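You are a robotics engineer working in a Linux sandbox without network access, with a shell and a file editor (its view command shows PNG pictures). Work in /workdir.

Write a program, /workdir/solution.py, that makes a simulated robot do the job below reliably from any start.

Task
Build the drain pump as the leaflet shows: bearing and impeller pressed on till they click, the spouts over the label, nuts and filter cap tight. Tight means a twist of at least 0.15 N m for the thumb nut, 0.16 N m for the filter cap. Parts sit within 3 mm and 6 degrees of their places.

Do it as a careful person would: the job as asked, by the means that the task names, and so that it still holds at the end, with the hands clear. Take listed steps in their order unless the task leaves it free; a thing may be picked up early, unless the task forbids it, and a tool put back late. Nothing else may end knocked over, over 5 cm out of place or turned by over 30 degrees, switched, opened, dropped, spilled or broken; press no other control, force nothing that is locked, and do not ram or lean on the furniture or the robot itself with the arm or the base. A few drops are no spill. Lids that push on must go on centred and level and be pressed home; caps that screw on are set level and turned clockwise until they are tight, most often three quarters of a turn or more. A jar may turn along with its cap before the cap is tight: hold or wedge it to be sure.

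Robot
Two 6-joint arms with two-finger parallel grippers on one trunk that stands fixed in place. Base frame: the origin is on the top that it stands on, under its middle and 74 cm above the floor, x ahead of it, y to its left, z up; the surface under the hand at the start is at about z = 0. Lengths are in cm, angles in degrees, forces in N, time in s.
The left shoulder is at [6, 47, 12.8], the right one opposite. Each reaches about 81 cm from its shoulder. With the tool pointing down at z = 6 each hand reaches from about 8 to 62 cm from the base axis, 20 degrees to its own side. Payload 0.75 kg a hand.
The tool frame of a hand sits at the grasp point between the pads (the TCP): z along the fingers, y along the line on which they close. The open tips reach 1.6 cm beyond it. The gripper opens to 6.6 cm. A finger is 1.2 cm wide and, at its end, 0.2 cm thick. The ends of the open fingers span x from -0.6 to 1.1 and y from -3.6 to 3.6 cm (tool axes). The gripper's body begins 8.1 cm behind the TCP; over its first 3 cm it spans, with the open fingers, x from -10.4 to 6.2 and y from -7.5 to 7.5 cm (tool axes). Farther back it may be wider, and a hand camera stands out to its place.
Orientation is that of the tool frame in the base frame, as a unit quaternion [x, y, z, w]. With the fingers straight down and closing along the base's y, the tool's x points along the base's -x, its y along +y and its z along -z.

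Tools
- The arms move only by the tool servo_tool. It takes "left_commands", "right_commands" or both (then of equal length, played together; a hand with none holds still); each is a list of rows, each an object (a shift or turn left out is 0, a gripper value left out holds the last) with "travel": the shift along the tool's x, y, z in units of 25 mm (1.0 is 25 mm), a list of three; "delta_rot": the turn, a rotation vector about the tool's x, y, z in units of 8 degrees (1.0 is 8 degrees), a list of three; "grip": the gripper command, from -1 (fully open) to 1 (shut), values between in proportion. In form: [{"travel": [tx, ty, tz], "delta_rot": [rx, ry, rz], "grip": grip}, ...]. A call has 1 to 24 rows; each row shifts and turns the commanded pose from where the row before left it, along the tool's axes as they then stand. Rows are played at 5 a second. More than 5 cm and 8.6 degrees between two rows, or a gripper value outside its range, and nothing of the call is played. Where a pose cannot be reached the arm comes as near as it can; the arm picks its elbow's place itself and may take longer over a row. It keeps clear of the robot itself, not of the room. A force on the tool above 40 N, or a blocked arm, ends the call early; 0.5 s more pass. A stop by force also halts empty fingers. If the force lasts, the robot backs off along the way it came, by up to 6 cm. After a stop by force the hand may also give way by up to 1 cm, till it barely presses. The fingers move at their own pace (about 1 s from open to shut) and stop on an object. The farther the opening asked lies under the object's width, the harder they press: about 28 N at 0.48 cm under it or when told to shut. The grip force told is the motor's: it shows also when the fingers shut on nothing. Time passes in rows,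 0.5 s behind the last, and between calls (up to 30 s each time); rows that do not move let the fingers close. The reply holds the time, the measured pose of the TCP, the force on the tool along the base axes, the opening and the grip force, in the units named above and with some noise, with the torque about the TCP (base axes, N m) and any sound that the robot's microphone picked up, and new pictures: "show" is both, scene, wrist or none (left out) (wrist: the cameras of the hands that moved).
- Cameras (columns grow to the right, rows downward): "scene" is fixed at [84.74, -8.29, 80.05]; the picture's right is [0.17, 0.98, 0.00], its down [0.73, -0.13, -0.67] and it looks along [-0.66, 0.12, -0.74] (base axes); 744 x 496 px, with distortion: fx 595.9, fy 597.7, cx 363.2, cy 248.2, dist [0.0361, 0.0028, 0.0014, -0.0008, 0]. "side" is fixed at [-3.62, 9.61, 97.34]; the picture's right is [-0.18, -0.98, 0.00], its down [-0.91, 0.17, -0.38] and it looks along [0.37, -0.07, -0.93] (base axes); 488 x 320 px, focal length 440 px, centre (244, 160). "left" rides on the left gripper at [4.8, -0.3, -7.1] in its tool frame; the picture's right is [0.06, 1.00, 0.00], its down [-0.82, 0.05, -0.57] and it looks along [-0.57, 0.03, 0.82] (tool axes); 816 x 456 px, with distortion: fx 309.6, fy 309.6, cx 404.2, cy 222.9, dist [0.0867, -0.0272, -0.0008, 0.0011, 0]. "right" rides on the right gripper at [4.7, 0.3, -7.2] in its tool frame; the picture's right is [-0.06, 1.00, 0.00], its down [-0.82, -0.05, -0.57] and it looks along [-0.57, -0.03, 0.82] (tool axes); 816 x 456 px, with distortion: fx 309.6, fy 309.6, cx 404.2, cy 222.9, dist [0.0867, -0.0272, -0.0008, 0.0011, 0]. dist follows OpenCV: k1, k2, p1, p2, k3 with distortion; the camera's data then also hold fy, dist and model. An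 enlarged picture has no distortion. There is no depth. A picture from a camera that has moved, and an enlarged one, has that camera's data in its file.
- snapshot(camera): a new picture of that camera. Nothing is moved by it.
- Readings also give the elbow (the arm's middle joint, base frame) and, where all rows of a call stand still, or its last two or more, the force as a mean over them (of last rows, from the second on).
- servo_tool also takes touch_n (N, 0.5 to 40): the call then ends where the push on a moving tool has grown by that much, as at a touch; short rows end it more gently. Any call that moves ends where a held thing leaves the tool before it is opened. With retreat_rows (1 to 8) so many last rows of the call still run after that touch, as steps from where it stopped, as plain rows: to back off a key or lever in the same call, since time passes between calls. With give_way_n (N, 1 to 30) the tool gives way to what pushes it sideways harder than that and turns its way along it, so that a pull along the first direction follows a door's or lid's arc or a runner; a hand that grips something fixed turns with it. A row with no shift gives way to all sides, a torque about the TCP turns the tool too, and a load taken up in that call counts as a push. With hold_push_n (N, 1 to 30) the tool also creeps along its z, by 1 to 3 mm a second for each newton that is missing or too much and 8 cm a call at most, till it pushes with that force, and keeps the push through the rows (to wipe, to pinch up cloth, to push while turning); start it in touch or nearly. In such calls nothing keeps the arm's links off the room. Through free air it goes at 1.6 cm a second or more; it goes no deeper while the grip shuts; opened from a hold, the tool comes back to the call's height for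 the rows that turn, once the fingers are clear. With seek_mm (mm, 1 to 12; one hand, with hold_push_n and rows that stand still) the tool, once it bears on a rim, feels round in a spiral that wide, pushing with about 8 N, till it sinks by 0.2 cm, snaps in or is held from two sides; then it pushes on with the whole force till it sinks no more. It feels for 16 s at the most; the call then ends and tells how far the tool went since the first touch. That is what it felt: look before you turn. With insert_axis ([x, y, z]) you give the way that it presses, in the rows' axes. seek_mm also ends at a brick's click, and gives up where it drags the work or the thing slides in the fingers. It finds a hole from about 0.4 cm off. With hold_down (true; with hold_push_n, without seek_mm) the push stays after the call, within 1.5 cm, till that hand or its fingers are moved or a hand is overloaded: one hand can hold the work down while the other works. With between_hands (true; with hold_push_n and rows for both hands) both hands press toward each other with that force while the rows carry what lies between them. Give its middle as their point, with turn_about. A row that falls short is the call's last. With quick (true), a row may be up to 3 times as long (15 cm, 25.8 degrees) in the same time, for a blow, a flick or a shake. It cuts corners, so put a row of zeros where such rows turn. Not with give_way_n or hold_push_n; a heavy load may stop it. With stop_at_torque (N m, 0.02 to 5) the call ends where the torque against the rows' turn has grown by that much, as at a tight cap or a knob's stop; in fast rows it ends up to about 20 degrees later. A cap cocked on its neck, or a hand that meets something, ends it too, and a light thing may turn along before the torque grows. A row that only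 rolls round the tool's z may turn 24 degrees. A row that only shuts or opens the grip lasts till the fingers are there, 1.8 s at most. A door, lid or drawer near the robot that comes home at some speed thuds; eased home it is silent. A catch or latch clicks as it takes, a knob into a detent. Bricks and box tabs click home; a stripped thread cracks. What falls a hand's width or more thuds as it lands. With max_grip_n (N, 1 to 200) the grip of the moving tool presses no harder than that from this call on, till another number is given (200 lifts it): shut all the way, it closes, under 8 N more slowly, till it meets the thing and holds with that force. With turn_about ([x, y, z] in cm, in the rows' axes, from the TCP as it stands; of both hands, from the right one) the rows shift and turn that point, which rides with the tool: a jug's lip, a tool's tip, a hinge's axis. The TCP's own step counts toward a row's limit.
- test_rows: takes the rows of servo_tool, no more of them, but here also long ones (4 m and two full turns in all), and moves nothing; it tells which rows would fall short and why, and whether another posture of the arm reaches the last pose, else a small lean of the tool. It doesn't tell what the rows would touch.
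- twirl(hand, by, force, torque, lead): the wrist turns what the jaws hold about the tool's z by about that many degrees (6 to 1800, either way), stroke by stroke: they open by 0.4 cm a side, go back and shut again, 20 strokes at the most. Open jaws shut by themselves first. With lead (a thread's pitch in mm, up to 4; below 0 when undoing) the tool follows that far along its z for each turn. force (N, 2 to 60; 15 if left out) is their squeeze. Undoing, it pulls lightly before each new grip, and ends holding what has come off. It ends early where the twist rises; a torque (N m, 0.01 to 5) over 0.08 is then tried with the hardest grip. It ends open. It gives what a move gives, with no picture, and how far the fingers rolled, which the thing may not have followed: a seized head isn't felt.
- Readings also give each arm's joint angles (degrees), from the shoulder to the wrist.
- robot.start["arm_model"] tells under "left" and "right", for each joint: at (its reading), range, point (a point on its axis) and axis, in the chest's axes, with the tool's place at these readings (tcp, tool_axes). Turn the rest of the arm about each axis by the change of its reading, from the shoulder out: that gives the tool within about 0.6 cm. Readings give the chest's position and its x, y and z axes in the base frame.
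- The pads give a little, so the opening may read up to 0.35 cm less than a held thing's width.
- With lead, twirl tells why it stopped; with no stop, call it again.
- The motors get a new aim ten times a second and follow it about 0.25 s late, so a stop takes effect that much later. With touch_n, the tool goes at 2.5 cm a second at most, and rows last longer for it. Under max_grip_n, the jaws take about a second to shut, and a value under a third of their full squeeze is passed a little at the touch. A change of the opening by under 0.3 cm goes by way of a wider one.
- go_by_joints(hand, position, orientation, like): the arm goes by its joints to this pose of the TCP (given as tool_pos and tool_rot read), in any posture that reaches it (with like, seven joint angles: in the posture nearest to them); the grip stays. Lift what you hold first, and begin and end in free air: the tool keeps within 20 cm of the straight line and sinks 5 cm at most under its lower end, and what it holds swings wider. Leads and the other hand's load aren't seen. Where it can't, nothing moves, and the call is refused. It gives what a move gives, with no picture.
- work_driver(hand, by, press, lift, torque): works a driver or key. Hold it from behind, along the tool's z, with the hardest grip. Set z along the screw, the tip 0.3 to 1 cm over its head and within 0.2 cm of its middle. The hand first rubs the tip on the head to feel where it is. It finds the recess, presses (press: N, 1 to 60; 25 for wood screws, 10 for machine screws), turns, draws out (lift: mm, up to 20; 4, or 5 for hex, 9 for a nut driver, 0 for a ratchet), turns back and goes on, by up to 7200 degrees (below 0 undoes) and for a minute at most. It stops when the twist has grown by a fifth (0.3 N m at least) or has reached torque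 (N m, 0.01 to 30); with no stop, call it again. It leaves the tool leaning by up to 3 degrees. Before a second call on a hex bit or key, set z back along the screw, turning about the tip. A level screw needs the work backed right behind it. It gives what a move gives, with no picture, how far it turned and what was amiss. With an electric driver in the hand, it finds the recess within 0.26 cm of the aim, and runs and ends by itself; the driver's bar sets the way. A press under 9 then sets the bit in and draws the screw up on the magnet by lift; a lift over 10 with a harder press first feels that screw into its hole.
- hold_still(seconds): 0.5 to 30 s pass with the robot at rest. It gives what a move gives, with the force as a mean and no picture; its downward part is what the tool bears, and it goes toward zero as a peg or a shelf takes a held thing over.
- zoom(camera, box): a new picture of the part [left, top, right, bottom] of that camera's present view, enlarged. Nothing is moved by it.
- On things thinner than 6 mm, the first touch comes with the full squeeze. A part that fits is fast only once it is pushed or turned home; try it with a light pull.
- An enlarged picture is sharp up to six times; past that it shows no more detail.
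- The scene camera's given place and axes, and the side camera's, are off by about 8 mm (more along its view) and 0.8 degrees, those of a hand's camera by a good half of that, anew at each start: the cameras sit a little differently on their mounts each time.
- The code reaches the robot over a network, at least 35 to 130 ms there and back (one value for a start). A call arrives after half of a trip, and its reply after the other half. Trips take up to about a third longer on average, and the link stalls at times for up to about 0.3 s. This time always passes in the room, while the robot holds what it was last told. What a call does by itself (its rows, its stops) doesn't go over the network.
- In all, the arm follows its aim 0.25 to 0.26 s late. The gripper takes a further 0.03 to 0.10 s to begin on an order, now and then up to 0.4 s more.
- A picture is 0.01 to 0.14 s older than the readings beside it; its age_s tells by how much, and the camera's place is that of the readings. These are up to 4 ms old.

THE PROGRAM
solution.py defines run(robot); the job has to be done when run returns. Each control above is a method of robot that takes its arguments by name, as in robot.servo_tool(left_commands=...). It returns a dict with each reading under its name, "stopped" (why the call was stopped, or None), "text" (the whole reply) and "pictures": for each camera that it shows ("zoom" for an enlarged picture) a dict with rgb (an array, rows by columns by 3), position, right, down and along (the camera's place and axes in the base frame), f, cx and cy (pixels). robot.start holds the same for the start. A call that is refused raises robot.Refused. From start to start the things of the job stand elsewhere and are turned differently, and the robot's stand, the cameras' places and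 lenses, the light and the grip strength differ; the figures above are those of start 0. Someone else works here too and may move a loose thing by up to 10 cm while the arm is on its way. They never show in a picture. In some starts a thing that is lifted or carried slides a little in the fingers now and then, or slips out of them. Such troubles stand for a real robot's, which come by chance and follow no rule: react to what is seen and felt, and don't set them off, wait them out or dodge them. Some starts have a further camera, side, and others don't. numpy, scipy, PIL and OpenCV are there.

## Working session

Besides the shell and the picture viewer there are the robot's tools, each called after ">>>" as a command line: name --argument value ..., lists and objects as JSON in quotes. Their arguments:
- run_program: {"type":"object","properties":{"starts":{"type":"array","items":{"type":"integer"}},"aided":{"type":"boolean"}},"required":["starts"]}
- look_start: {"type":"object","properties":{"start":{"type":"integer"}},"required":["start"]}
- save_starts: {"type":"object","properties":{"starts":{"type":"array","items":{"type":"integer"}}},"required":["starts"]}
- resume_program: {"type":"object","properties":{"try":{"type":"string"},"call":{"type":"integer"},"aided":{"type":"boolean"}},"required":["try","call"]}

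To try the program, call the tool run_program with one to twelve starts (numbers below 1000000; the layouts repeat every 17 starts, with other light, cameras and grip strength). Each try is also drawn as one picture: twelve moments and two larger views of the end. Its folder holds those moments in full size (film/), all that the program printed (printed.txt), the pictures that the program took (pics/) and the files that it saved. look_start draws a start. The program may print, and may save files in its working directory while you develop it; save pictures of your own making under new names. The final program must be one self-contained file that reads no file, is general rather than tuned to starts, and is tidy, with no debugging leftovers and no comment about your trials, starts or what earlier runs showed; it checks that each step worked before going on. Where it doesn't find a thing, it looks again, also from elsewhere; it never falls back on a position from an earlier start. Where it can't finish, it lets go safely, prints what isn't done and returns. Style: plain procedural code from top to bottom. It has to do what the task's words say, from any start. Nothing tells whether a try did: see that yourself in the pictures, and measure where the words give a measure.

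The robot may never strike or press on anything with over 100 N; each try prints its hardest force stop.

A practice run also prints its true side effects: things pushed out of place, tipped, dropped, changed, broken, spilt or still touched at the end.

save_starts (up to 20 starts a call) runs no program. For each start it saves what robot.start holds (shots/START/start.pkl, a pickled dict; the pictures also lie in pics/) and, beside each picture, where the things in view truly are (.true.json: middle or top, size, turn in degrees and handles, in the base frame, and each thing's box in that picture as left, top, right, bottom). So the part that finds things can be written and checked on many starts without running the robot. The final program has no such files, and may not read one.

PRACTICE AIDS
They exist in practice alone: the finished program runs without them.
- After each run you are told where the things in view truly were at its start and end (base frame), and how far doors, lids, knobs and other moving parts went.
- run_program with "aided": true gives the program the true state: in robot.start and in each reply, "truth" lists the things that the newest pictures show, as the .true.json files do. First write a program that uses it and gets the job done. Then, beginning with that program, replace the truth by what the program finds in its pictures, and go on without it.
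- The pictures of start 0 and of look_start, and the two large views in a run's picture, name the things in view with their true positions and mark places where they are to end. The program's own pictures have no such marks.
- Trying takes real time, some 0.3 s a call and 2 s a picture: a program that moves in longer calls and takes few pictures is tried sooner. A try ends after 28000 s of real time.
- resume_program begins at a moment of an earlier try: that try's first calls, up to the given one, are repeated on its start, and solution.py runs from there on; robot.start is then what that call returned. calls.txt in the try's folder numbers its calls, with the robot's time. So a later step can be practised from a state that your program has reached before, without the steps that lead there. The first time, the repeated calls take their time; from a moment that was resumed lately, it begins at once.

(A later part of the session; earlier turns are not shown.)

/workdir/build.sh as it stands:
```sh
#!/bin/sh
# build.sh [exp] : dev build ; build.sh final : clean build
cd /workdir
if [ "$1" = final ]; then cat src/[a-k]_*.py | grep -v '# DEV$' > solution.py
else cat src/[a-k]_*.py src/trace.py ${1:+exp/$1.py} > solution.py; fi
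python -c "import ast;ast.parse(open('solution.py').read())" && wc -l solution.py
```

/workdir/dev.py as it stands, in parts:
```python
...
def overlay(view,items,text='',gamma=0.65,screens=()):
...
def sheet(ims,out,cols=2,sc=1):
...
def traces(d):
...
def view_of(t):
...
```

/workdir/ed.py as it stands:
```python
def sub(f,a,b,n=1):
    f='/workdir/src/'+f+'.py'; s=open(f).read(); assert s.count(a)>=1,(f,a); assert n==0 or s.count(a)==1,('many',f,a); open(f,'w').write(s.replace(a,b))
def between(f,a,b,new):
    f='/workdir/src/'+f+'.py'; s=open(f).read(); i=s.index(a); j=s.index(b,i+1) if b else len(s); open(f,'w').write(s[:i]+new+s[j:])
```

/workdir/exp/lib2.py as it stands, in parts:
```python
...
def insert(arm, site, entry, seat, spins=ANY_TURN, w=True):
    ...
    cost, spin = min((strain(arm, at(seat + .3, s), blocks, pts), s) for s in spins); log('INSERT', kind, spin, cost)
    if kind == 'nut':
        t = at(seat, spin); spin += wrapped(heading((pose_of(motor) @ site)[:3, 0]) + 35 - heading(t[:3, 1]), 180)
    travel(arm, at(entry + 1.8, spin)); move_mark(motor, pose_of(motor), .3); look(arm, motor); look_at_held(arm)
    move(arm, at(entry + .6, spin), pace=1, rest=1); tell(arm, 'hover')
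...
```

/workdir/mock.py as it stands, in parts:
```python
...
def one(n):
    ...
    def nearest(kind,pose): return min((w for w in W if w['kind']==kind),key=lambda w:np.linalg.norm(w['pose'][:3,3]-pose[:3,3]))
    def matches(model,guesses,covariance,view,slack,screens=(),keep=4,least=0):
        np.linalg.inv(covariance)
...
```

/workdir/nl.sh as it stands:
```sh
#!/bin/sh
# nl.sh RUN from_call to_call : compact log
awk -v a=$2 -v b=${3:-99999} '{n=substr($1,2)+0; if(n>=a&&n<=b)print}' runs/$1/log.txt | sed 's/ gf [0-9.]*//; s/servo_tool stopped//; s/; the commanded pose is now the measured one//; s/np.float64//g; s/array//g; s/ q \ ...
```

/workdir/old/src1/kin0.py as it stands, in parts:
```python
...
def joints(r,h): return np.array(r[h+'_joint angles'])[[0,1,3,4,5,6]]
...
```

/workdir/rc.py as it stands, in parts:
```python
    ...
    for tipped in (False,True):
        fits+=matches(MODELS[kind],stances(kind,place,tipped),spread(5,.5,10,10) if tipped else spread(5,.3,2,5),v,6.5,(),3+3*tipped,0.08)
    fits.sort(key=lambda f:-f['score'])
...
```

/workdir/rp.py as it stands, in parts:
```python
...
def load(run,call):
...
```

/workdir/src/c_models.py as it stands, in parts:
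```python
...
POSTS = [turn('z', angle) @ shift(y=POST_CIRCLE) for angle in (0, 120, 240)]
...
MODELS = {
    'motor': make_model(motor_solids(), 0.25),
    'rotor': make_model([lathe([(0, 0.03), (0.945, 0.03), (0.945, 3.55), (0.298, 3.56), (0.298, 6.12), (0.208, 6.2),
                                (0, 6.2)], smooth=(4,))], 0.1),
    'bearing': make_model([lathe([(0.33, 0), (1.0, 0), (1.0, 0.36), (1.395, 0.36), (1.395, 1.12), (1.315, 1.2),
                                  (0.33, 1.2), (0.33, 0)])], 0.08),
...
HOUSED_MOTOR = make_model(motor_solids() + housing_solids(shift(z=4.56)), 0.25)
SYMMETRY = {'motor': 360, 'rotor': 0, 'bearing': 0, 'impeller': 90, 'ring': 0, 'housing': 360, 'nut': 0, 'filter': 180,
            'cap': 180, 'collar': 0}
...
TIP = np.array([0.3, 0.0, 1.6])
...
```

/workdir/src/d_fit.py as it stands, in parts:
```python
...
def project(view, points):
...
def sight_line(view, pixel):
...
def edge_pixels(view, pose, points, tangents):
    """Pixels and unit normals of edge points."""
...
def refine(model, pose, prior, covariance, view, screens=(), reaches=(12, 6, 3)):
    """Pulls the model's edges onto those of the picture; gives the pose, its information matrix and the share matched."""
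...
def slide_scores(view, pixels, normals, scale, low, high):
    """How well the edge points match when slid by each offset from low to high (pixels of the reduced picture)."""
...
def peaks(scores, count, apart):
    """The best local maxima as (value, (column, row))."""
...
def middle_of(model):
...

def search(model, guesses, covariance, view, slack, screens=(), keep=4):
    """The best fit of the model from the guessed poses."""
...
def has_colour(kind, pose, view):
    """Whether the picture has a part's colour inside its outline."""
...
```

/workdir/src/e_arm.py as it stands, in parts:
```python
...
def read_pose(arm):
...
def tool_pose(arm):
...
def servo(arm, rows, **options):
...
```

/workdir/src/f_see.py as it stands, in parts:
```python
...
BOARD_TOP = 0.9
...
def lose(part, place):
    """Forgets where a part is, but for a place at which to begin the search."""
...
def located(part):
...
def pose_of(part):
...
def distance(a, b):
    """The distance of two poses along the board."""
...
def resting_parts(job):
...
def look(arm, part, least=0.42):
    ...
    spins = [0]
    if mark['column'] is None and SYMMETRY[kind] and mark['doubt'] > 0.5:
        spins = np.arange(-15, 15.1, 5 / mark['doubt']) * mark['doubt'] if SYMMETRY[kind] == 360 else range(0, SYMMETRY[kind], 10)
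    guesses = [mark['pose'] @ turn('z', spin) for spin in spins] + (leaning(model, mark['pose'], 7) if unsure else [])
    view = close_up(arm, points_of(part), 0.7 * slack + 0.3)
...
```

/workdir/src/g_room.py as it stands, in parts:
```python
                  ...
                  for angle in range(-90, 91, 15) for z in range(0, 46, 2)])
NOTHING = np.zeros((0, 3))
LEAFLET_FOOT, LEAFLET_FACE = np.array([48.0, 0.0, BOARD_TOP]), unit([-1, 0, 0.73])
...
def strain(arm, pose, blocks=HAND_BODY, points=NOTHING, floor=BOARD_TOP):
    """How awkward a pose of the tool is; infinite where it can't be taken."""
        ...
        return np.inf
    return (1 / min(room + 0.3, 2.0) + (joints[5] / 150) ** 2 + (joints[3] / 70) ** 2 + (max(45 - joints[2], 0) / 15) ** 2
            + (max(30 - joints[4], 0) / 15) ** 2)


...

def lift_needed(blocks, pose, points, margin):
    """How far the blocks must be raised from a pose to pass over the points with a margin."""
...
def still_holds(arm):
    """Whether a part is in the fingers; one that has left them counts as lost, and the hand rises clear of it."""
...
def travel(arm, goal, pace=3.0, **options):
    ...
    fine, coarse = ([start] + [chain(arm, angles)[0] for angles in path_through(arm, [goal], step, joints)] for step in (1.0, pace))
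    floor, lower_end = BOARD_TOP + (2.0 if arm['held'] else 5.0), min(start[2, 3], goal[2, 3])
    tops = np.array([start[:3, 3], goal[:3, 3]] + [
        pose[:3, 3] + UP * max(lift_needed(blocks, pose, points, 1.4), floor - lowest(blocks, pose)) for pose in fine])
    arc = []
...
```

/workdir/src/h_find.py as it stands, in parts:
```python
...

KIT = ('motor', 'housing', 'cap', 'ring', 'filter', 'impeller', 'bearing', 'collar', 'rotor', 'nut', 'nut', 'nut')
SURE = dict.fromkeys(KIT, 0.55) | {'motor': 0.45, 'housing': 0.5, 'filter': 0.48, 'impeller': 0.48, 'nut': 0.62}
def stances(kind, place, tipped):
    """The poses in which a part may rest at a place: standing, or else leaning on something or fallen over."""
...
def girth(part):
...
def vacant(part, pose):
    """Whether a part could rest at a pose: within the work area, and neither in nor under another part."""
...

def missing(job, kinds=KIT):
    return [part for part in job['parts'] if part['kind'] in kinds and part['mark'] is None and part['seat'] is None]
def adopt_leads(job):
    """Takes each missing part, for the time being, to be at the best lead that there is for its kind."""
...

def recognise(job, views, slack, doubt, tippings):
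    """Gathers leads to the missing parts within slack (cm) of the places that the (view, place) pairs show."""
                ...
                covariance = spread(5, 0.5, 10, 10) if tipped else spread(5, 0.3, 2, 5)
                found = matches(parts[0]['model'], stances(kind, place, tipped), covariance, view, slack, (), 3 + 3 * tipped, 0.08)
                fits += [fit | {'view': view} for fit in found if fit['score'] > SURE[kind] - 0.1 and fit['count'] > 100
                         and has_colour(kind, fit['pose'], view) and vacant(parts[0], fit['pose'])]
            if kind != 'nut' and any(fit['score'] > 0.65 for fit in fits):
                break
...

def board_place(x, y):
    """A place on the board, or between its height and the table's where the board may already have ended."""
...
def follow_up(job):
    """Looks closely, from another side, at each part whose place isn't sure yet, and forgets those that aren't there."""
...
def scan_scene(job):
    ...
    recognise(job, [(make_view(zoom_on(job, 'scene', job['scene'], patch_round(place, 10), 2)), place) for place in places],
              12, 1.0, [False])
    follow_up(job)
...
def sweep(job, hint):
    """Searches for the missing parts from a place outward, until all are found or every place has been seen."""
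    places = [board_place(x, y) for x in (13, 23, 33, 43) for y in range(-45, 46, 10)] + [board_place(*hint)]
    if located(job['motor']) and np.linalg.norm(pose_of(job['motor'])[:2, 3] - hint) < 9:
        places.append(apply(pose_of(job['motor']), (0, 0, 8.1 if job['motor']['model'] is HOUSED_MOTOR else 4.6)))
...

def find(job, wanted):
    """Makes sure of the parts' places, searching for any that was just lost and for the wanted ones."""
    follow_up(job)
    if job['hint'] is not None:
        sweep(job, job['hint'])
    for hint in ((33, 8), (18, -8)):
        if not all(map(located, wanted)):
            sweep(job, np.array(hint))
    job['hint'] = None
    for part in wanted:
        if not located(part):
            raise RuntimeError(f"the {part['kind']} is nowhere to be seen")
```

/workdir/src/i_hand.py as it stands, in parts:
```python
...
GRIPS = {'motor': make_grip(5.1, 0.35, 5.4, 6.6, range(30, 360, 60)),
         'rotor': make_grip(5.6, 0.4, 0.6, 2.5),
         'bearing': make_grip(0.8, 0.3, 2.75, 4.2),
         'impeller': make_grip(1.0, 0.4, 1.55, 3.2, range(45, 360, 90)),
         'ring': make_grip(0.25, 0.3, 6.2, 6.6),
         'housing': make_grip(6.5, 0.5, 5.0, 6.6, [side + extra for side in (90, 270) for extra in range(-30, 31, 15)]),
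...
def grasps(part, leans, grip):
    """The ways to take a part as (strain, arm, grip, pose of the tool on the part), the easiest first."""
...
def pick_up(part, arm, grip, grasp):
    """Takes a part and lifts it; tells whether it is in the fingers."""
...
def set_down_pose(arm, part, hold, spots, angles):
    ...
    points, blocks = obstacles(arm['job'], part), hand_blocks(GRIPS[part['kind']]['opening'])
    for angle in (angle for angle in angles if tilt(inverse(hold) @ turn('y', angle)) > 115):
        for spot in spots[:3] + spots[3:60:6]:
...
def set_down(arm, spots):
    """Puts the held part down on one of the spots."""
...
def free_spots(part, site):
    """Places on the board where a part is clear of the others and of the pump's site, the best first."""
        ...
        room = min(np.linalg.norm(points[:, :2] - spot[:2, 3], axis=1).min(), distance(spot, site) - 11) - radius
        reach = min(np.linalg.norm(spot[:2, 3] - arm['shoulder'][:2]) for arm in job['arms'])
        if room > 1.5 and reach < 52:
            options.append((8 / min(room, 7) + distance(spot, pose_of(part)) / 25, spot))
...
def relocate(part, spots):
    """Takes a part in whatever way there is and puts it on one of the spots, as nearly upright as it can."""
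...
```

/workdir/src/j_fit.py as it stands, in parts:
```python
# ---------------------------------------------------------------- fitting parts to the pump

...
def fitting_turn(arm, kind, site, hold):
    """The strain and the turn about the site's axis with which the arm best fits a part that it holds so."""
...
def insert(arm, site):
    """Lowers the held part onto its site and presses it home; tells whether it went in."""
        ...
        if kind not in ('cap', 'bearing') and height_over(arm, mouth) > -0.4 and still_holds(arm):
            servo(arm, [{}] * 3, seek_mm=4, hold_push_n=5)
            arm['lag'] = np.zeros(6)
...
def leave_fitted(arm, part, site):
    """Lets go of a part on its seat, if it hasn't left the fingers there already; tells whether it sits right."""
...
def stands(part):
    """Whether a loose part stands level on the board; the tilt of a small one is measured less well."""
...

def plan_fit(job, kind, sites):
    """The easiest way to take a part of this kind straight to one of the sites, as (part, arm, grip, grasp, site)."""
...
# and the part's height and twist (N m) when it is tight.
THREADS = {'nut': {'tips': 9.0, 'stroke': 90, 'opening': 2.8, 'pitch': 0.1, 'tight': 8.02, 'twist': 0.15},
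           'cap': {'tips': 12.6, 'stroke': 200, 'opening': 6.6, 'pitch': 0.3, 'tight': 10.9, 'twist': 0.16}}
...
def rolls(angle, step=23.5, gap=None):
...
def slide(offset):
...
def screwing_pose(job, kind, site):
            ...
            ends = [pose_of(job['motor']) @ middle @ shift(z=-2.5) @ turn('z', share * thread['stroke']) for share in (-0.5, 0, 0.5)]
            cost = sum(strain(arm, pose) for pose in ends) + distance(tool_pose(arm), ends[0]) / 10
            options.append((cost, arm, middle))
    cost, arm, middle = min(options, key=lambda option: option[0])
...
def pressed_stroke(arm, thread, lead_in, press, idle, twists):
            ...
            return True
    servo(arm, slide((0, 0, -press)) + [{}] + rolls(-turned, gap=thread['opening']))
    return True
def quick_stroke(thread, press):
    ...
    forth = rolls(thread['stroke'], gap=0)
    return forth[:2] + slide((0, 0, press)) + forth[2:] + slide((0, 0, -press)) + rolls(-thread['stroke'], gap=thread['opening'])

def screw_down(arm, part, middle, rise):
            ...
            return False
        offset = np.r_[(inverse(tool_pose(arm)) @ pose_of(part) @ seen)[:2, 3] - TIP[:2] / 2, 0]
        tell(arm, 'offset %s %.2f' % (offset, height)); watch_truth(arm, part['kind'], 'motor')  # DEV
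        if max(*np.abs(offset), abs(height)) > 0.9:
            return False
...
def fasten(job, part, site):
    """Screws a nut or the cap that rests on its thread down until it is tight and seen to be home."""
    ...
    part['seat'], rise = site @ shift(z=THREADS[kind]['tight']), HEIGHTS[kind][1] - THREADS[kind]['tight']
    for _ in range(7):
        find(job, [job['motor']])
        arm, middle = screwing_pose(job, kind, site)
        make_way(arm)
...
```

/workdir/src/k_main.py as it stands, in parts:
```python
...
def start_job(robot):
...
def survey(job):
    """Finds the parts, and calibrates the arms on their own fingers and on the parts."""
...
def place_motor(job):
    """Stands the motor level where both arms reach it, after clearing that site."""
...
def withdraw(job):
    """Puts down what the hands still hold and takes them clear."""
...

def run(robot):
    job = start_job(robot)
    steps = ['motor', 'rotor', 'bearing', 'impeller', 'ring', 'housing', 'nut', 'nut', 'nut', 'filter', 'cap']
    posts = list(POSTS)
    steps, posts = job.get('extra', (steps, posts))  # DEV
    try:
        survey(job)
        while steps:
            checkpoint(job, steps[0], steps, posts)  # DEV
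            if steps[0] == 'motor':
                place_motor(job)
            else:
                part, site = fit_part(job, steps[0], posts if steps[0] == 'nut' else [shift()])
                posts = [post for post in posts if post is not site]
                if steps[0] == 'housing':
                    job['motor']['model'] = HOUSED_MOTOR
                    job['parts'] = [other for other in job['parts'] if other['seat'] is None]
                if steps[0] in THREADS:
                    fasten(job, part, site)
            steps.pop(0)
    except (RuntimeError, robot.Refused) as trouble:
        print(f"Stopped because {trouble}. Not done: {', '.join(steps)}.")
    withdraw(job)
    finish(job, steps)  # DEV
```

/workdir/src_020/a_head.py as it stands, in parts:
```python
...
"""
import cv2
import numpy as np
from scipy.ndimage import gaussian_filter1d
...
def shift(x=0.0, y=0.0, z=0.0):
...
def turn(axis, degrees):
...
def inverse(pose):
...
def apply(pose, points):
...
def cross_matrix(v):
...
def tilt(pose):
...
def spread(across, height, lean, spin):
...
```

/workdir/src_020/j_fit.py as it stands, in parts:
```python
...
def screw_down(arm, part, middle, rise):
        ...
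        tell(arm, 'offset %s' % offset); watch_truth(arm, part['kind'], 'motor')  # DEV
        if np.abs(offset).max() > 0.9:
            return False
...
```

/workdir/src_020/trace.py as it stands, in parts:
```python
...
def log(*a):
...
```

```bash
cd /workdir && S=.55 python tv.py 022_start5 113 120 140 143 125 130 && W=150 ./nl.sh 022_start5 221 300 | grep -v "cell\|rough" | head -40
```

```text
[221 272s] rivals 0.57 0.34
[221 272s] #140 rotor s=0.57 n=215 [26.73 5.95 1.79] tilt 88.3 d [-0.13 0.09 0.2 0.09 2.71 -1.37]
[222 272s] #141 nut s=0.63 n=303 [16.82 9.8 0.99] tilt 0.4 d [-0. 0.02 0.11 -0.16 -0. 0.13]
[233 279s] VISIT left [23.36 -1.82 6.5 ] [17.43 8.66 18.82]
[238 288s] VISIT right [23. -5. 1.9] [ 25.15 -16.68 17.01]
[241 292s] VISIT right [33. -5. 1.9] [ 29.4 -11.05 17.5 ]
[245 299s] VISIT left [13. 15. 1.6] [10.83 27.17 16.96]
[250 308s] VISIT right [13. -5. 1.6] [ 11.24 -17.17 16.89]
[254 315s] VISIT left [43. 15. 1.9] [33.85 22.71 17.41]
[257 318s] VISIT left [33. 25. 1.9] [27.65 29.55 17.91]
[262 325s] VISIT right [ 43. -15. 1.9] [ 33.76 -22.8 17.51]
[267 331s] VISIT left [23. 35. 1.9] [17.65 39.6 17.73]
[271 335s] VISIT right [ 23. -25. 1.9] [ 17.2 -35.66 17.54]
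[274 339s] VISIT right [ 33. -25. 1.9] [ 21.71 -29.01 17.08]
[277 343s] VISIT left [13. 35. 1.6] [ 9.6 41.05 17.61]
[279 347s] VISIT right [ 13. -25. 1.6] [ 11.18 -37.1 17.63]
[283 354s] VISIT left [33. 45. 1.9] [20.86 44.87 17.31]
[285 357s] VISIT right [ 23. -35. 1.9] [ 17.58 -39.58 17.78]
[288 361s] VISIT right [ 33. -35. 1.9] [ 26.48 -32.55 17.07]
[292 367s] ! servo_tool None ["left hand out of reach, approached as far as the arm can: row 9 (row 9: the arm would meet the robot's body; short by 0
[292 367s] VISIT left [13. 45. 1.6] [ 8.46 47.03 17.4 ]
[294 370s] ! servo_tool None ["right hand out of reach, approached as far as the arm can: row 10 (row 10: the arm would meet the robot's body; short b
[294 370s] VISIT right [ 13. -45. 1.6] [ 8.49 -47.18 17.89]
[295 370s] RELOCATE rotor left 15.74 lean 100.00 tool tilt 18.92 to 90
[299 378s] rivals 0.31
[299 378s] #179 rotor s=0.31 n=195 [26.69 6.16 2.04] tilt 92.6 d [ -0.05 0.2 0.25 -21.84 -2.92 1.57]
```

View /workdir/pics/m.png

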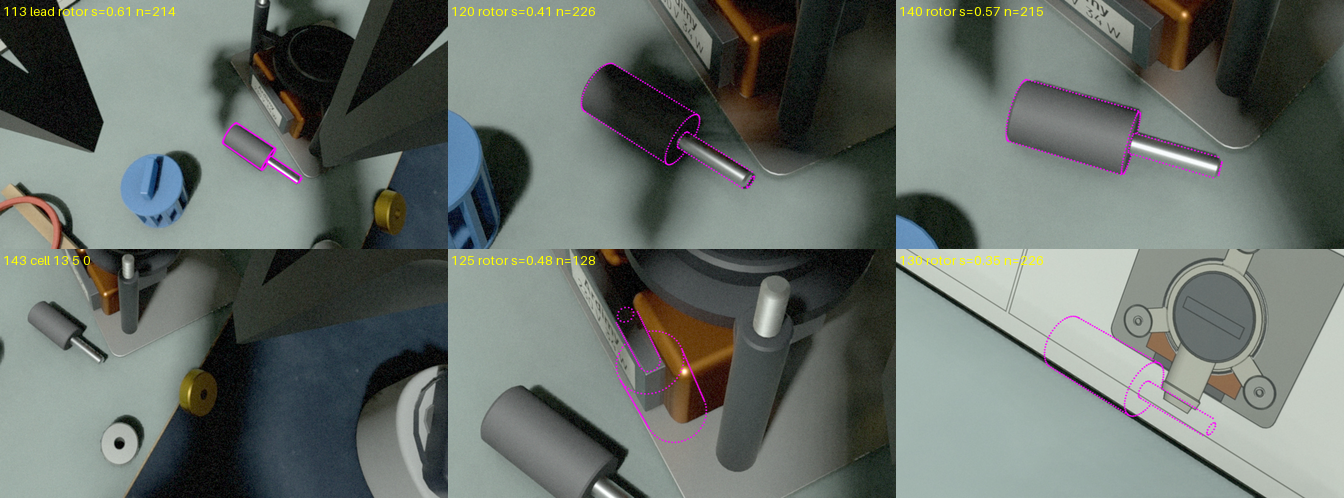

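```bash
cd /workdir && cp -r src src_022 && cat > /tmp/e.py <<'E'
from ed import *
# robot body
between('g_room','TRUNK = ','NOTHING = ','''# The robot's pole and the bases of its arms, each as x, y, heights and the radii at those heights.
COLUMNS = [(0, 0, (6, 8, 11, 13, 44), (5.2, 4.0, 4.0, 2.7, 2.7))] + [(6, y, (8, 10, 16, 20), (9.0, 7.5, 7.5, 2.0)) for y in (-47, 47)]
TRUNK = np.array([apply(shift(x, y) @ turn('z', angle), (np.interp(z, heights, radii), 0, z))
                  for x, y, heights, radii in COLUMNS for angle in range(0, 360, 15) for z in range(0, heights[-1] + 1, 2)])
''')
sub('g_room','''    return (1 / min(room + 0.3, 2.0) + (joints[5] / 150) ** 2 + (joints[3] / 70) ** 2 + (max(45 - joints[2], 0) / 15) ** 2
            + (max(30 - joints[4], 0) / 15) ** 2)
''','''    return (1 / min(room + 0.3, 2.0) + (joints[5] / 150) ** 2 + (joints[3] / 70) ** 2 + (max(30 - joints[4], 0) / 15) ** 2
            + max((45 - joints[2]) / 15, (joints[2] - 145) / 8, 0) ** 2)


def stretch(arm, pose):
    """How far out from its shoulder an arm has to go to be over a pose."""
    return np.linalg.norm(pose[:2, 3] - arm['shoulder'][:2])
''')
sub('g_room','''    floor, lower_end = BOARD_TOP + (2.0 if arm['held'] else 5.0), min(start[2, 3], goal[2, 3])
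''','''    floor, lower_end = BOARD_TOP + (2.0 if arm['held'] else 5.0), min(start[2, 3], goal[2, 3])
    margin = 2.8 if arm['held'] is arm['job']['motor'] else 1.5
''')
sub('g_room','lift_needed(blocks, pose, points, 1.4)','lift_needed(blocks, pose, points, margin)')
sub('i_hand','''        reach = min(np.linalg.norm(spot[:2, 3] - arm['shoulder'][:2]) for arm in job['arms'])
        if room > 1.5 and reach < 52:''','''        if room > 1.5 and 24 < min(stretch(arm, spot) for arm in job['arms']) < 52:''')
# recognition
between('d_fit','def matches(','def search(','''def matches(model, guesses, covariance, view, slack, screens=(), keep=4, likely=None):
    """Fits of the model from the guessed poses that match best when slid across the picture by up to slack (cm).

    In a wide search, likely tells which poses are worth a fit, and only a few are tried at any one place.
    """
    eye, middle = view['pose'][:3, 3], middle_of(model)
    per_cm = view['f'] / np.linalg.norm(apply(guesses[0], middle) - eye)
    scale = int(np.clip(round(per_cm * np.ptp(model['points'], axis=0)[:2].mean() ** 0.5 / (32 if slack < 4 else 20)), 1, 8))
    reach = int(np.ceil(slack * per_cm / scale))
    found = []
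    for guess in guesses:
        screening = [*view['screens'], *screens] if slack < 1 else screens if slack < 4 else ()
        points, tangents = visible_edges(model, guess, view, screening, -reach * scale // 2)
        if len(points) < 12:
            continue
        scores = slide_scores(view, *edge_pixels(view, guess, points, tangents), scale, (-reach, -reach), (reach, reach))
        found += [(value, guess, (cell - reach) * scale) for value, cell in peaks(scores, 3, 3) if not likely or value > 0.08]
    poses, examined = [], []
    for value, guess, offset in sorted(found, key=lambda entry: -entry[0]):
        centre = apply(guess, middle)
        pixel = project(view, centre) + offset
        if likely and sum(np.linalg.norm(pixel - other) < per_cm for other in examined) >= 4:
            continue
        sideways = cross_matrix(sight_line(view, pixel))
        gain = covariance[:3, :3] @ sideways.T @ np.linalg.pinv(sideways @ covariance[:3, :3] @ sideways.T, 1e-6)
        pose = shift(*gain @ sideways @ (eye - centre)) @ guess
        examined.append(pixel)
        poses += [pose] if not likely or likely(pose) else []
        if len(poses) == keep or len(examined) == 6 * keep:
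            break
    fits = [refine(model, pose, pose, covariance, view, screens, (2 * scale + 4, scale + 4, 4, 3)) for pose in poses]
    return sorted(fits, key=lambda fit: -fit['score'] * fit['count'] / (fit['count'] + 30))


''')
sub('h_find','''                found = matches(parts[0]['model'], stances(kind, place, tipped), covariance, view, slack, (), 3 + 3 * tipped, 0.08)
                fits += [fit | {'view': view} for fit in found if fit['score'] > SURE[kind] - 0.1 and fit['count'] > 100
                         and has_colour(kind, fit['pose'], view) and vacant(parts[0], fit['pose'])]
''','''                likely = partial(could_be, parts[0], view)
                found = matches(parts[0]['model'], stances(kind, place, tipped), covariance, view, slack, (), 4 + 4 * tipped, likely)
                found = [fit | {'view': view} for fit in found]  # DEV
                fits += [fit for fit in found if fit['score'] > SURE[kind] - 0.1 and fit['count'] > 100 and likely(fit['pose'])]
''')
sub('h_find','''def missing(job''','''def could_be(part, view, pose):
    return has_colour(part['kind'], pose, view) and vacant(part, pose)


def missing(job''')
sub('a_head','import cv2\n','from functools import partial\n\nimport cv2\n')
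sub('h_find',"KIT = ('motor', 'housing', 'cap', 'ring', 'filter', 'impeller', 'bearing', 'collar',","KIT = ('motor', 'housing', 'ring', 'filter', 'impeller', 'bearing', 'cap', 'collar',")
sub('h_find','12, 1.0, [False])','12, 1.4, [False])')
sub('h_find','''    places = [board_place(x, y) for x in (13, 23, 33, 43) for y in range(-45, 46, 10)] + [board_place(*hint)]
''','''    places = [board_place(x, y) for x in (13, 23, 33, 43) for y in range(-45, 46, 10) if x > 20 or abs(y) < 40]
    places.append(board_place(*hint))
''')
between('h_find','def find(',None,'''def find(job, wanted):
    """Makes sure of the parts' places, searching for any that was just lost and for the wanted ones.

    Before the last search all loose parts are forgotten, in case a wanted one has been taken for another.
    """
    follow_up(job)
    if job['hint'] is not None:
        sweep(job, job['hint'])
    if not all(map(located, wanted)):
        sweep(job, np.array([33, 8]))
    if not all(map(located, wanted)):
        for part in resting_parts(job):
            if part is not job['motor'] and part['seat'] is None:
                lose(part, np.array([18, -8]))
        sweep(job, np.array([18, -8]))
    job['hint'] = None
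    for part in wanted:
        if not located(part):
            raise RuntimeError(f"the {part['kind']} is nowhere to be seen")


''')
sub('f_see','''    if mark['column'] is None and SYMMETRY[kind] and mark['doubt'] > 0.5:
        spins = np.arange(-15, 15.1, 5 / mark['doubt']) * mark['doubt'] if SYMMETRY[kind] == 360 else range(0, SYMMETRY[kind], 10)
''','''    if mark['column'] is None and SYMMETRY[kind] and mark['doubt'] > 0.3:
        widest = 5 * int(np.ceil(3 * mark['doubt']))
        spins = range(-widest, widest + 1, 5) if SYMMETRY[kind] == 360 else range(0, SYMMETRY[kind], 6)
''')
# fitting
sub('j_fit','servo(arm, [{}] * 3, seek_mm=4, hold_push_n=5)','servo(arm, [{}] * 3, seek_mm=4, hold_push_n=5, insert_axis=(-read_pose(arm)[2, :3]).tolist())')
between('j_fit','def plan_fit(','# ------','''def plan_fit(job, kind, site):
    """The easiest way to take a part of this kind straight to the site, as (part, arm, grip, grasp), or None."""
    parts = [part for part in resting_parts(job) if part['kind'] == kind and part['seat'] is None and stands(part)]
    for leans in ([0], [-15, 15]):
        leans = job.get('leans', leans)  # DEV
        options = [(cost + fitting_turn(arm, kind, site, inverse(grasp))[0], part, arm, grip, grasp)
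                   for part in parts for lean in leans
                   for cost, arm, grip, grasp in grasps(part, [lean], GRIPS[kind])[:12 if kind == 'housing' else 3]]
        best = min(options, key=lambda option: option[0], default=[np.inf])
        if best[0] < np.inf:
            return best[1:]
    return None


def fit_part(job, kind, site):
    """Puts a part of this kind on a site of the pump; gives the part."""
    motor = job['motor']
    for _ in range(14):
        part = max((part for part in job['parts'] if part['kind'] == kind and part['seat'] is None), key=located)
        find(job, [motor, part])
        plan = plan_fit(job, kind, site)
        if plan is None:
            relocate(part, free_spots(part, pose_of(motor)))
            continue
        part, arm, grip, grasp = plan
        log('FIT', kind, arm['name'], 'lean', 180 - tilt(grasp))  # DEV
        if not pick_up(part, arm, grip, grasp):
            continue
        job['heard'], place = [], pose_of(motor) @ site
        if not insert(arm, site) and still_holds(arm):
            set_down(arm, free_spots(part, place))
        elif (arm['held'] or distance(tool_pose(arm), place) < 2) and leave_fitted(arm, part, site):
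            return part
    raise RuntimeError(f"the {kind} won't go on")


''')
sub('j_fit',"'nut': {'tips': 9.0,","'nut': {'tips': 8.8,")
sub('j_fit','''            cost = sum(strain(arm, pose) for pose in ends) + distance(tool_pose(arm), ends[0]) / 10
''','''            cost = (sum(strain(arm, pose) for pose in ends) + distance(tool_pose(arm), ends[0]) / 30
                    + (max(stretch(arm, ends[0]) - 46, 0) / 3) ** 2)
''')
sub('j_fit',"servo(arm, slide((0, 0, -press)) + [{}] + rolls","servo(arm, 3 * slide((0, 0, -press / 3)) + [{}] + rolls")
sub('j_fit',"    return forth[:2] + slide((0, 0, press)) + forth[2:] + slide((0, 0, -press)) + rolls(-thread['stroke'], gap=thread['opening'])",
"    return (forth[:2] + slide((0, 0, press)) + forth[2:] + 2 * slide((0, 0, -press / 2))\n            + rolls(-thread['stroke'], gap=thread['opening']))")
sub('j_fit','''[:2, 3] - TIP[:2] / 2, 0]''','''[:2, 3] - TIP[:2] / 2, height - np.clip(height, -0.4, 0.1)]''')
sub('j_fit',"        if max(*np.abs(offset), abs(height)) > 0.9:","        if np.abs(offset).max() > 0.9:")
sub('j_fit',"    for _ in range(7):\n        find(job, [job['motor']])\n        arm, middle","    for _ in range(10):\n        find(job, [job['motor']])\n        arm, middle")
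between('k_main','def run(',None,'''def run(robot):
    job = start_job(robot)
    steps = ['motor', 'rotor', 'bearing', 'impeller', 'ring', 'housing', 'nut', 'nut', 'nut', 'filter', 'cap']
    motor, posts = job['motor'], list(POSTS)
    steps, posts = job.get('extra', (steps, posts))  # DEV
    try:
        survey(job)
        while steps:
            checkpoint(job, steps[0], steps, posts)  # DEV
            kind, site = steps[0], shift()
            if kind == 'nut':
                posts.sort(key=lambda post: max(stretch(arm, pose_of(motor) @ post) for arm in job['arms']))
                site = posts.pop()
            if kind == 'motor':
                place_motor(job)
            elif kind in THREADS:
                fasten(job, fit_part(job, kind, site), site)
            else:
                fit_part(job, kind, site)
            if kind == 'housing':
                motor['model'], job['parts'] = HOUSED_MOTOR, [part for part in job['parts'] if part['seat'] is None]
            steps.pop(0)
    except (RuntimeError, robot.Refused) as trouble:
        print(f"Stopped because {trouble}. Not done: {', '.join(steps)}.")
    withdraw(job)
    finish(job, steps)  # DEV
''')
sub('k_main',"            if kind == 'nut':\n","            if kind == 'nut':\n                find(job, [motor])\n")
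E
PYTHONPATH=. python /tmp/e.py && sed -i 's/keep=4,least=0/keep=4,likely=None/' mock.py && sed -i 's/3+3\*tipped,0.08)/4+4*tipped,lambda p:has_colour(kind,p,v))/' rc.py && ./build.sh && (python mock.py 5 8 11 & python mock.py 10 0 14; wait); python rc.py 022_start5 bearing 143; cat resume.sh; ls exp
```

```text
1886 solution.py
10 calls 451 t 647 cpu 20 visits 5 reloc ['motor'] hits {('housing', 'nut'): (1, 192, -0.1)}
5 calls 500 t 701 cpu 22 visits 10 reloc ['housing', 'motor', 'bearing'] hits {('housing', 'nut'): (1, 386, -0.1)}
0 calls 474 t 679 cpu 18 visits 7 reloc ['cap', 'motor'] hits {('housing', 'nut'): (4, 214, -0.2)}
8 calls 501 t 696 cpu 17 visits 12 reloc ['motor', 'nut'] hits {('motor', None): (6, 142, -0.1), ('housing', 'nut'): (4, 387, -0.2)}
Stopped because there is no way to take the housing. Not done: housing, nut, nut, nut, filter, cap.
14 calls 197 t 204 cpu 12 visits 12 reloc ['cap', 'motor'] hits {('motor', None): (6, 156, -0.1)}
11 calls 486 t 684 cpu 22 visits 10 reloc ['bearing', 'motor'] hits {('motor', None): (6, 141, -0.1), ('housing', 'nut'): (8, 226, -0.2)}
143 0.38 311 [14.85  4.52  1.21] 33 True [27.03 18.78  2.91] [ 0.31 -1.19]
143 0.36 314 [14.77  4.35  0.56] 25 True [26.78 18.86  2.99] [ 0.3  -1.18]
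143 0.33 310 [13.74  4.15  1.07] 41 True [23.47 15.44  2.02] [ 0.35 -1.17]
#!/bin/sh
# resume.sh RUN CALL [extra exp] : dev build that continues from a checkpoint
cd /workdir
cat > exp/_res.py <<EOT
def start_job(robot):
    job = restore(robot, '$(ls /workdir/runs/$1/ck_*_$2.pkl | head -1)')
    job['readings'].update({k: v for k, v in robot.start.items() if k != 'pictures'})

    return job
def survey(job): pass
EOT
[ -n "$3" ] && cat exp/$3.py >> exp/_res.py
./build.sh _res
_res.py
cal1.py
col.py
e1.py
e2.py
e3.py
e4.py
e5.py
e6.py
e7.py
e8.py
e9.py
id1.py
lib2.py
lib4.py
look1.py
trunk.py
```

```bash
cd /workdir && python - <<'E'
import json,glob
for n in range(17):
    seen={}
    for f in glob.glob('shots/%d/pics/*.true.json'%n):
        for t in json.load(open(f))['things']: seen[t['name'],tuple(t['centre'])]=t
    import numpy as np
    o=[]
    for t in seen.values():
        c=np.array(t['centre'][:2]); r=min(np.linalg.norm(c-(6,47)),np.linalg.norm(c-(6,-47)))
        if (r<24 or t['tilt']>2) and 'leaf' not in t['name']: o.append('%s %s r%.0f t%.0f'%(t['name'].split()[-1],t['centre'],r,t['tilt']))
    print(n,*o,sep=' | ')
E
```

```text
0 | filter [16.7, 34.2, 3.5] r17 t0 | nut [22.3, -32.2, 1.7] r22 t0
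1 | impeller [25.2, 40.2, 1.7] r20 t0 | cap [24.4, -32.3, 2.9] r24 t0
2 | cap [16.6, -26.4, 2.9] r23 t0
3 | nut [14.9, -33.1, 1.7] r17 t0
4 | filter [21.2, 44.8, 3.5] r15 t0
5 | bearing [14.6, 4.5, 1.2] r43 t49 | nut [15.4, -25.1, 1.7] r24 t0
6 | filter [12.1, 11.1, 1.9] r36 t90 | impeller [15.3, 18.8, 1.4] r30 t23 | nut [28.6, -41.0, 1.7] r23 t0
7 | nut [26.8, -42.6, 1.7] r21 t0 | cap [18.1, -35.8, 2.9] r16 t0
8 | nut [14.8, -32.6, 1.0] r17 t19
9 | motor [13.0, -22.9, 5.3] r25 t5
10 | cap [26.9, -39.8, 2.9] r22 t0
11 | cap [16.1, -25.8, 2.9] r23 t0
12 | nut [18.4, -31.4, 1.7] r20 t0
13 | filter [11.6, 4.6, 1.9] r43 t90 | cap [25.4, -35.7, 2.9] r22 t0
14 | housing [14.8, -21.6, 4.5] r27 t12 | filter [14.7, 15.7, 3.0] r32 t19
15 | nut [17.0, -27.6, 1.7] r22 t0
16 | motor [17.2, 2.1, 5.7] r46 t11 | cap [18.5, -29.7, 2.9] r21 t0
```

View /workdir/pics/m.png

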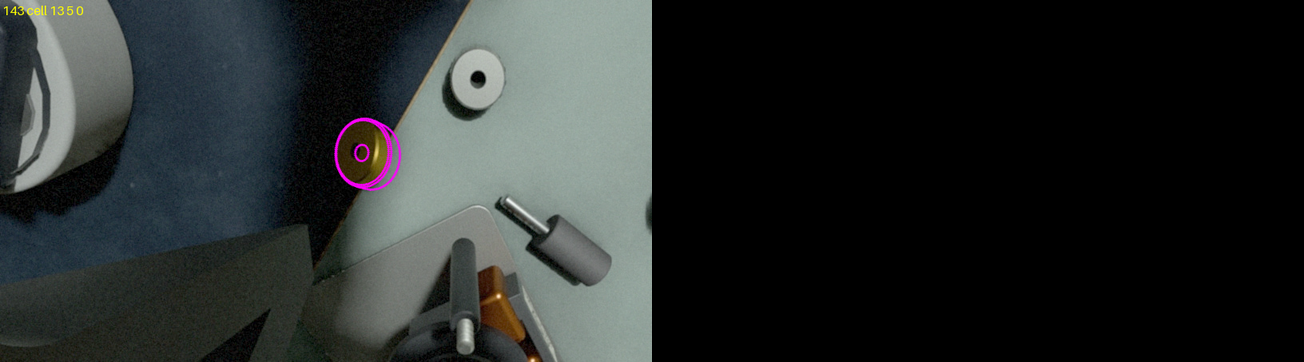

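```bash
cd /workdir && cat > /tmp/t.py <<'E'
import sys; sys.path.insert(0,'/workdir')
from rc import *
import time
T=traces('runs/022_start5'); v=view_of(T[143]); m=MODELS['bearing']; ims=[]
for slack,keep in ((1.2,4),(1.2,8),(1.2,60)):
    t0=time.time(); f=matches(m,stances('bearing',np.array([14.4,4.5,.3]),True),spread(1,.5,10,10),v,slack,(),keep)
    print(slack,keep,'%.1fs'%(time.time()-t0),[('%.2f'%g['score'],round(tilt(g['pose']))) for g in f[:5]],apply(f[0]['pose'],middle_of(m)),v['grain'],v['f'])
x,y=project(v,f[0]['pose'][:3,3]).astype(int)
im=overlay(v,[(m,f[0]['pose'])],'').crop((x-80,y-80,x+80,y+80)).resize((480,480)); im2=overlay(v,[],'').crop((x-80,y-80,x+80,y+80)).resize((480,480))
sheet([im,im2],'pics/m.png',2,1)
E
python /tmp/t.py; tail -5 /tmp/mock/14/log.txt
```

```text
1.2 4 0.5s [('0.65', 49), ('0.44', 57), ('0.38', 32), ('0.33', 38)] [14.37  4.39  1.14] 0.96320605 662.4
1.2 8 0.4s [('0.65', 49), ('0.44', 57), ('0.38', 32), ('0.38', 26), ('0.35', 25)] [14.37  4.39  1.14] 0.96320605 662.4
1.2 60 1.5s [('0.65', 49), ('0.65', 49), ('0.65', 49), ('0.64', 49), ('0.44', 57)] [14.37  4.39  1.14] 0.96320605 662.4
[195 199s]  look motor 786
[196 199s]  look ring 183
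[196 199s] MISFIT ring felt True seen (array([0.08, 0.17, 0.  ]), np.float64(2.1))
[196 199s] CHECKPOINT housing
[197 204s] FINISH ['housing', 'nut', 'nut', 'nut', 'filter', 'cap'] real 12 cpu 51
```

View /workdir/pics/m.png

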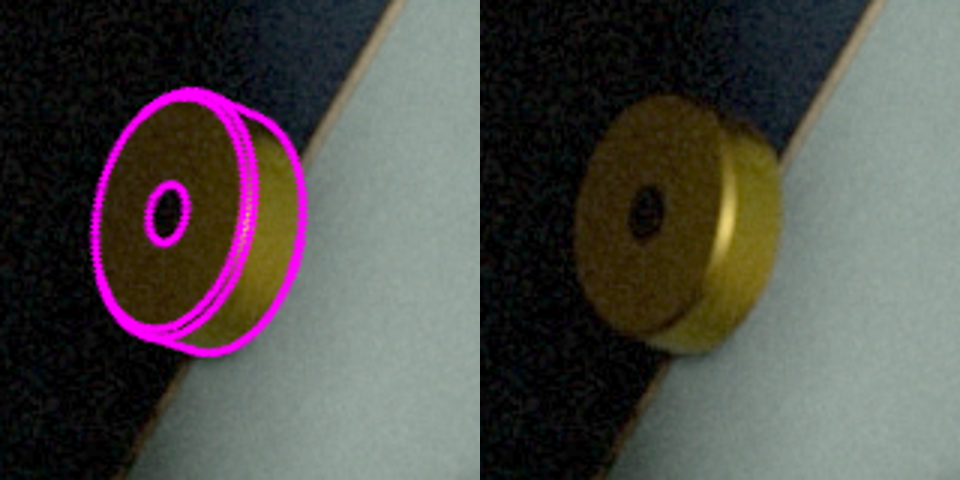

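```bash
cd /workdir && cat > /tmp/e.py <<'E'
from ed import *
between('h_find','def recognise(','def board_place(','''def sightings_of(part, view, place, slack, tipped):
    """Likely fits of a part within slack (cm) of a place; a tipped one is fitted again, more finely, where it seems to be."""
    kind, model, likely = part['kind'], part['model'], partial(could_be, part, view)
    covariance = spread(5, 0.5, 10, 10) if tipped else spread(5, 0.3, 2, 5)
    fits = matches(model, stances(kind, place, tipped), covariance, view, slack, (), 8 if tipped else 4, likely)
    middles = []
    for fit in fits[:] if tipped else ():
        middle = np.r_[apply(fit['pose'], middle_of(model))[:2], place[2]]
        if fit['score'] > 0.25 and len(middles) < 2 and all(np.linalg.norm(middle - other) > 1.5 for other in middles):
            middles.append(middle)
            fits += matches(model, stances(kind, middle, True), covariance, view, 1.5, (), 6)
    fits = [fit | {'view': view} for fit in fits]  # DEV
    return [fit for fit in fits if fit['score'] > SURE[kind] - 0.1 and fit['count'] > 100 and likely(fit['pose'])]


def recognise(job, views, slack, doubt, tippings):
    """Gathers leads to the missing parts within slack (cm) of the places that the (view, place) pairs show."""
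    for kind in dict.fromkeys(part['kind'] for part in missing(job)):
        parts, fits, leads = missing(job, [kind]), [], []
        for view, place in views:
            for tipped in tippings[:1] if kind == 'collar' else tippings:
                fits += sightings_of(parts[0], view, place, slack, tipped)
            if kind != 'nut' and any(fit['score'] > 0.65 for fit in fits):
                break
        for fit in sorted(fits, key=lambda fit: -fit['score']):
            if all(distance(fit['pose'], pose) > 3 * girth(parts[0]) for pose, _ in leads):
                trace('lead ' + kind, fit['view'], [(parts[0]['model'], fit['pose'])], fit)  # DEV
                leads.append((fit['pose'], doubt))
        job['leads'][kind] = leads[:len(parts) + 2]
        adopt_leads(job)


''')
sub('i_hand','room > 1.5 and 24 <','room > 1.5 and 20 <')
E
PYTHONPATH=. python /tmp/e.py && ./build.sh && (python mock.py 14 4 7 2 16 & python mock.py 3 9 13 6 15; wait)
```

```text
1897 solution.py
3 calls 475 t 675 cpu 23 visits 8 reloc ['filter', 'motor'] hits {('motor', None): (6, 130, -0.1), ('housing', 'nut'): (4, 361, -0.2)}
14 calls 531 t 732 cpu 28 visits 14 reloc ['cap', 'motor', 'housing', 'filter'] hits {('motor', None): (6, 156, -0.1)}
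9 calls 474 t 678 cpu 24 visits 8 reloc ['nut', 'motor'] hits {('motor', None): (6, 130, -0.1)}
4 calls 478 t 701 cpu 22 visits 9 reloc ['nut', 'motor'] hits {('motor', None): (6, 131, -0.1), ('housing', 'nut'): (22, 215, -0.2)}
7 calls 454 t 649 cpu 20 visits 7 reloc ['motor'] hits {('motor', None): (6, 111, -0.1), ('housing', 'nut'): (1, 340, -0.1)}
13 calls 507 t 725 cpu 24 visits 10 reloc ['nut', 'motor', 'filter'] hits {('motor', None): (6, 143, -0.1), ('housing', 'nut'): (1, 300, -0.1)}
2 calls 455 t 656 cpu 19 visits 7 reloc ['motor'] hits {('motor', None): (6, 109, -0.1), ('housing', 'nut'): (22, 193, -0.2)}
6 calls 548 t 783 cpu 30 visits 15 reloc ['housing', 'motor', 'impeller', 'filter'] hits {('housing', 'nut'): (8, 265, -0.3)}
16 calls 463 t 677 cpu 22 visits 6 reloc ['motor'] hits {('motor', None): (6, 116, -0.1), ('housing', 'nut'): (4, 203, -0.1)}
15 calls 474 t 685 cpu 23 visits 7 reloc ['impeller', 'motor'] hits {('motor', None): (6, 126, -0.1), ('housing', 'nut'): (22, 212, -0.2)}
```

```bash
cd /workdir && cat > /tmp/e.py <<'E'
from ed import *
sub('i_hand','room > 1.5 and 20 <','room > 0.8 and 20 <')
sub('i_hand','''    for angle in (angle for angle in angles if tilt(inverse(hold)''','''    spots = [spot for spot in spots if stretch(arm, spot) < 56]
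    for angle in (angle for angle in angles if tilt(inverse(hold)''')
E
PYTHONPATH=. python /tmp/e.py && ./build.sh && python mock.py 14
```

```text
1898 solution.py
14 calls 531 t 732 cpu 28 visits 14 reloc ['cap', 'motor', 'housing', 'filter'] hits {('motor', None): (6, 156, -0.1)}
```

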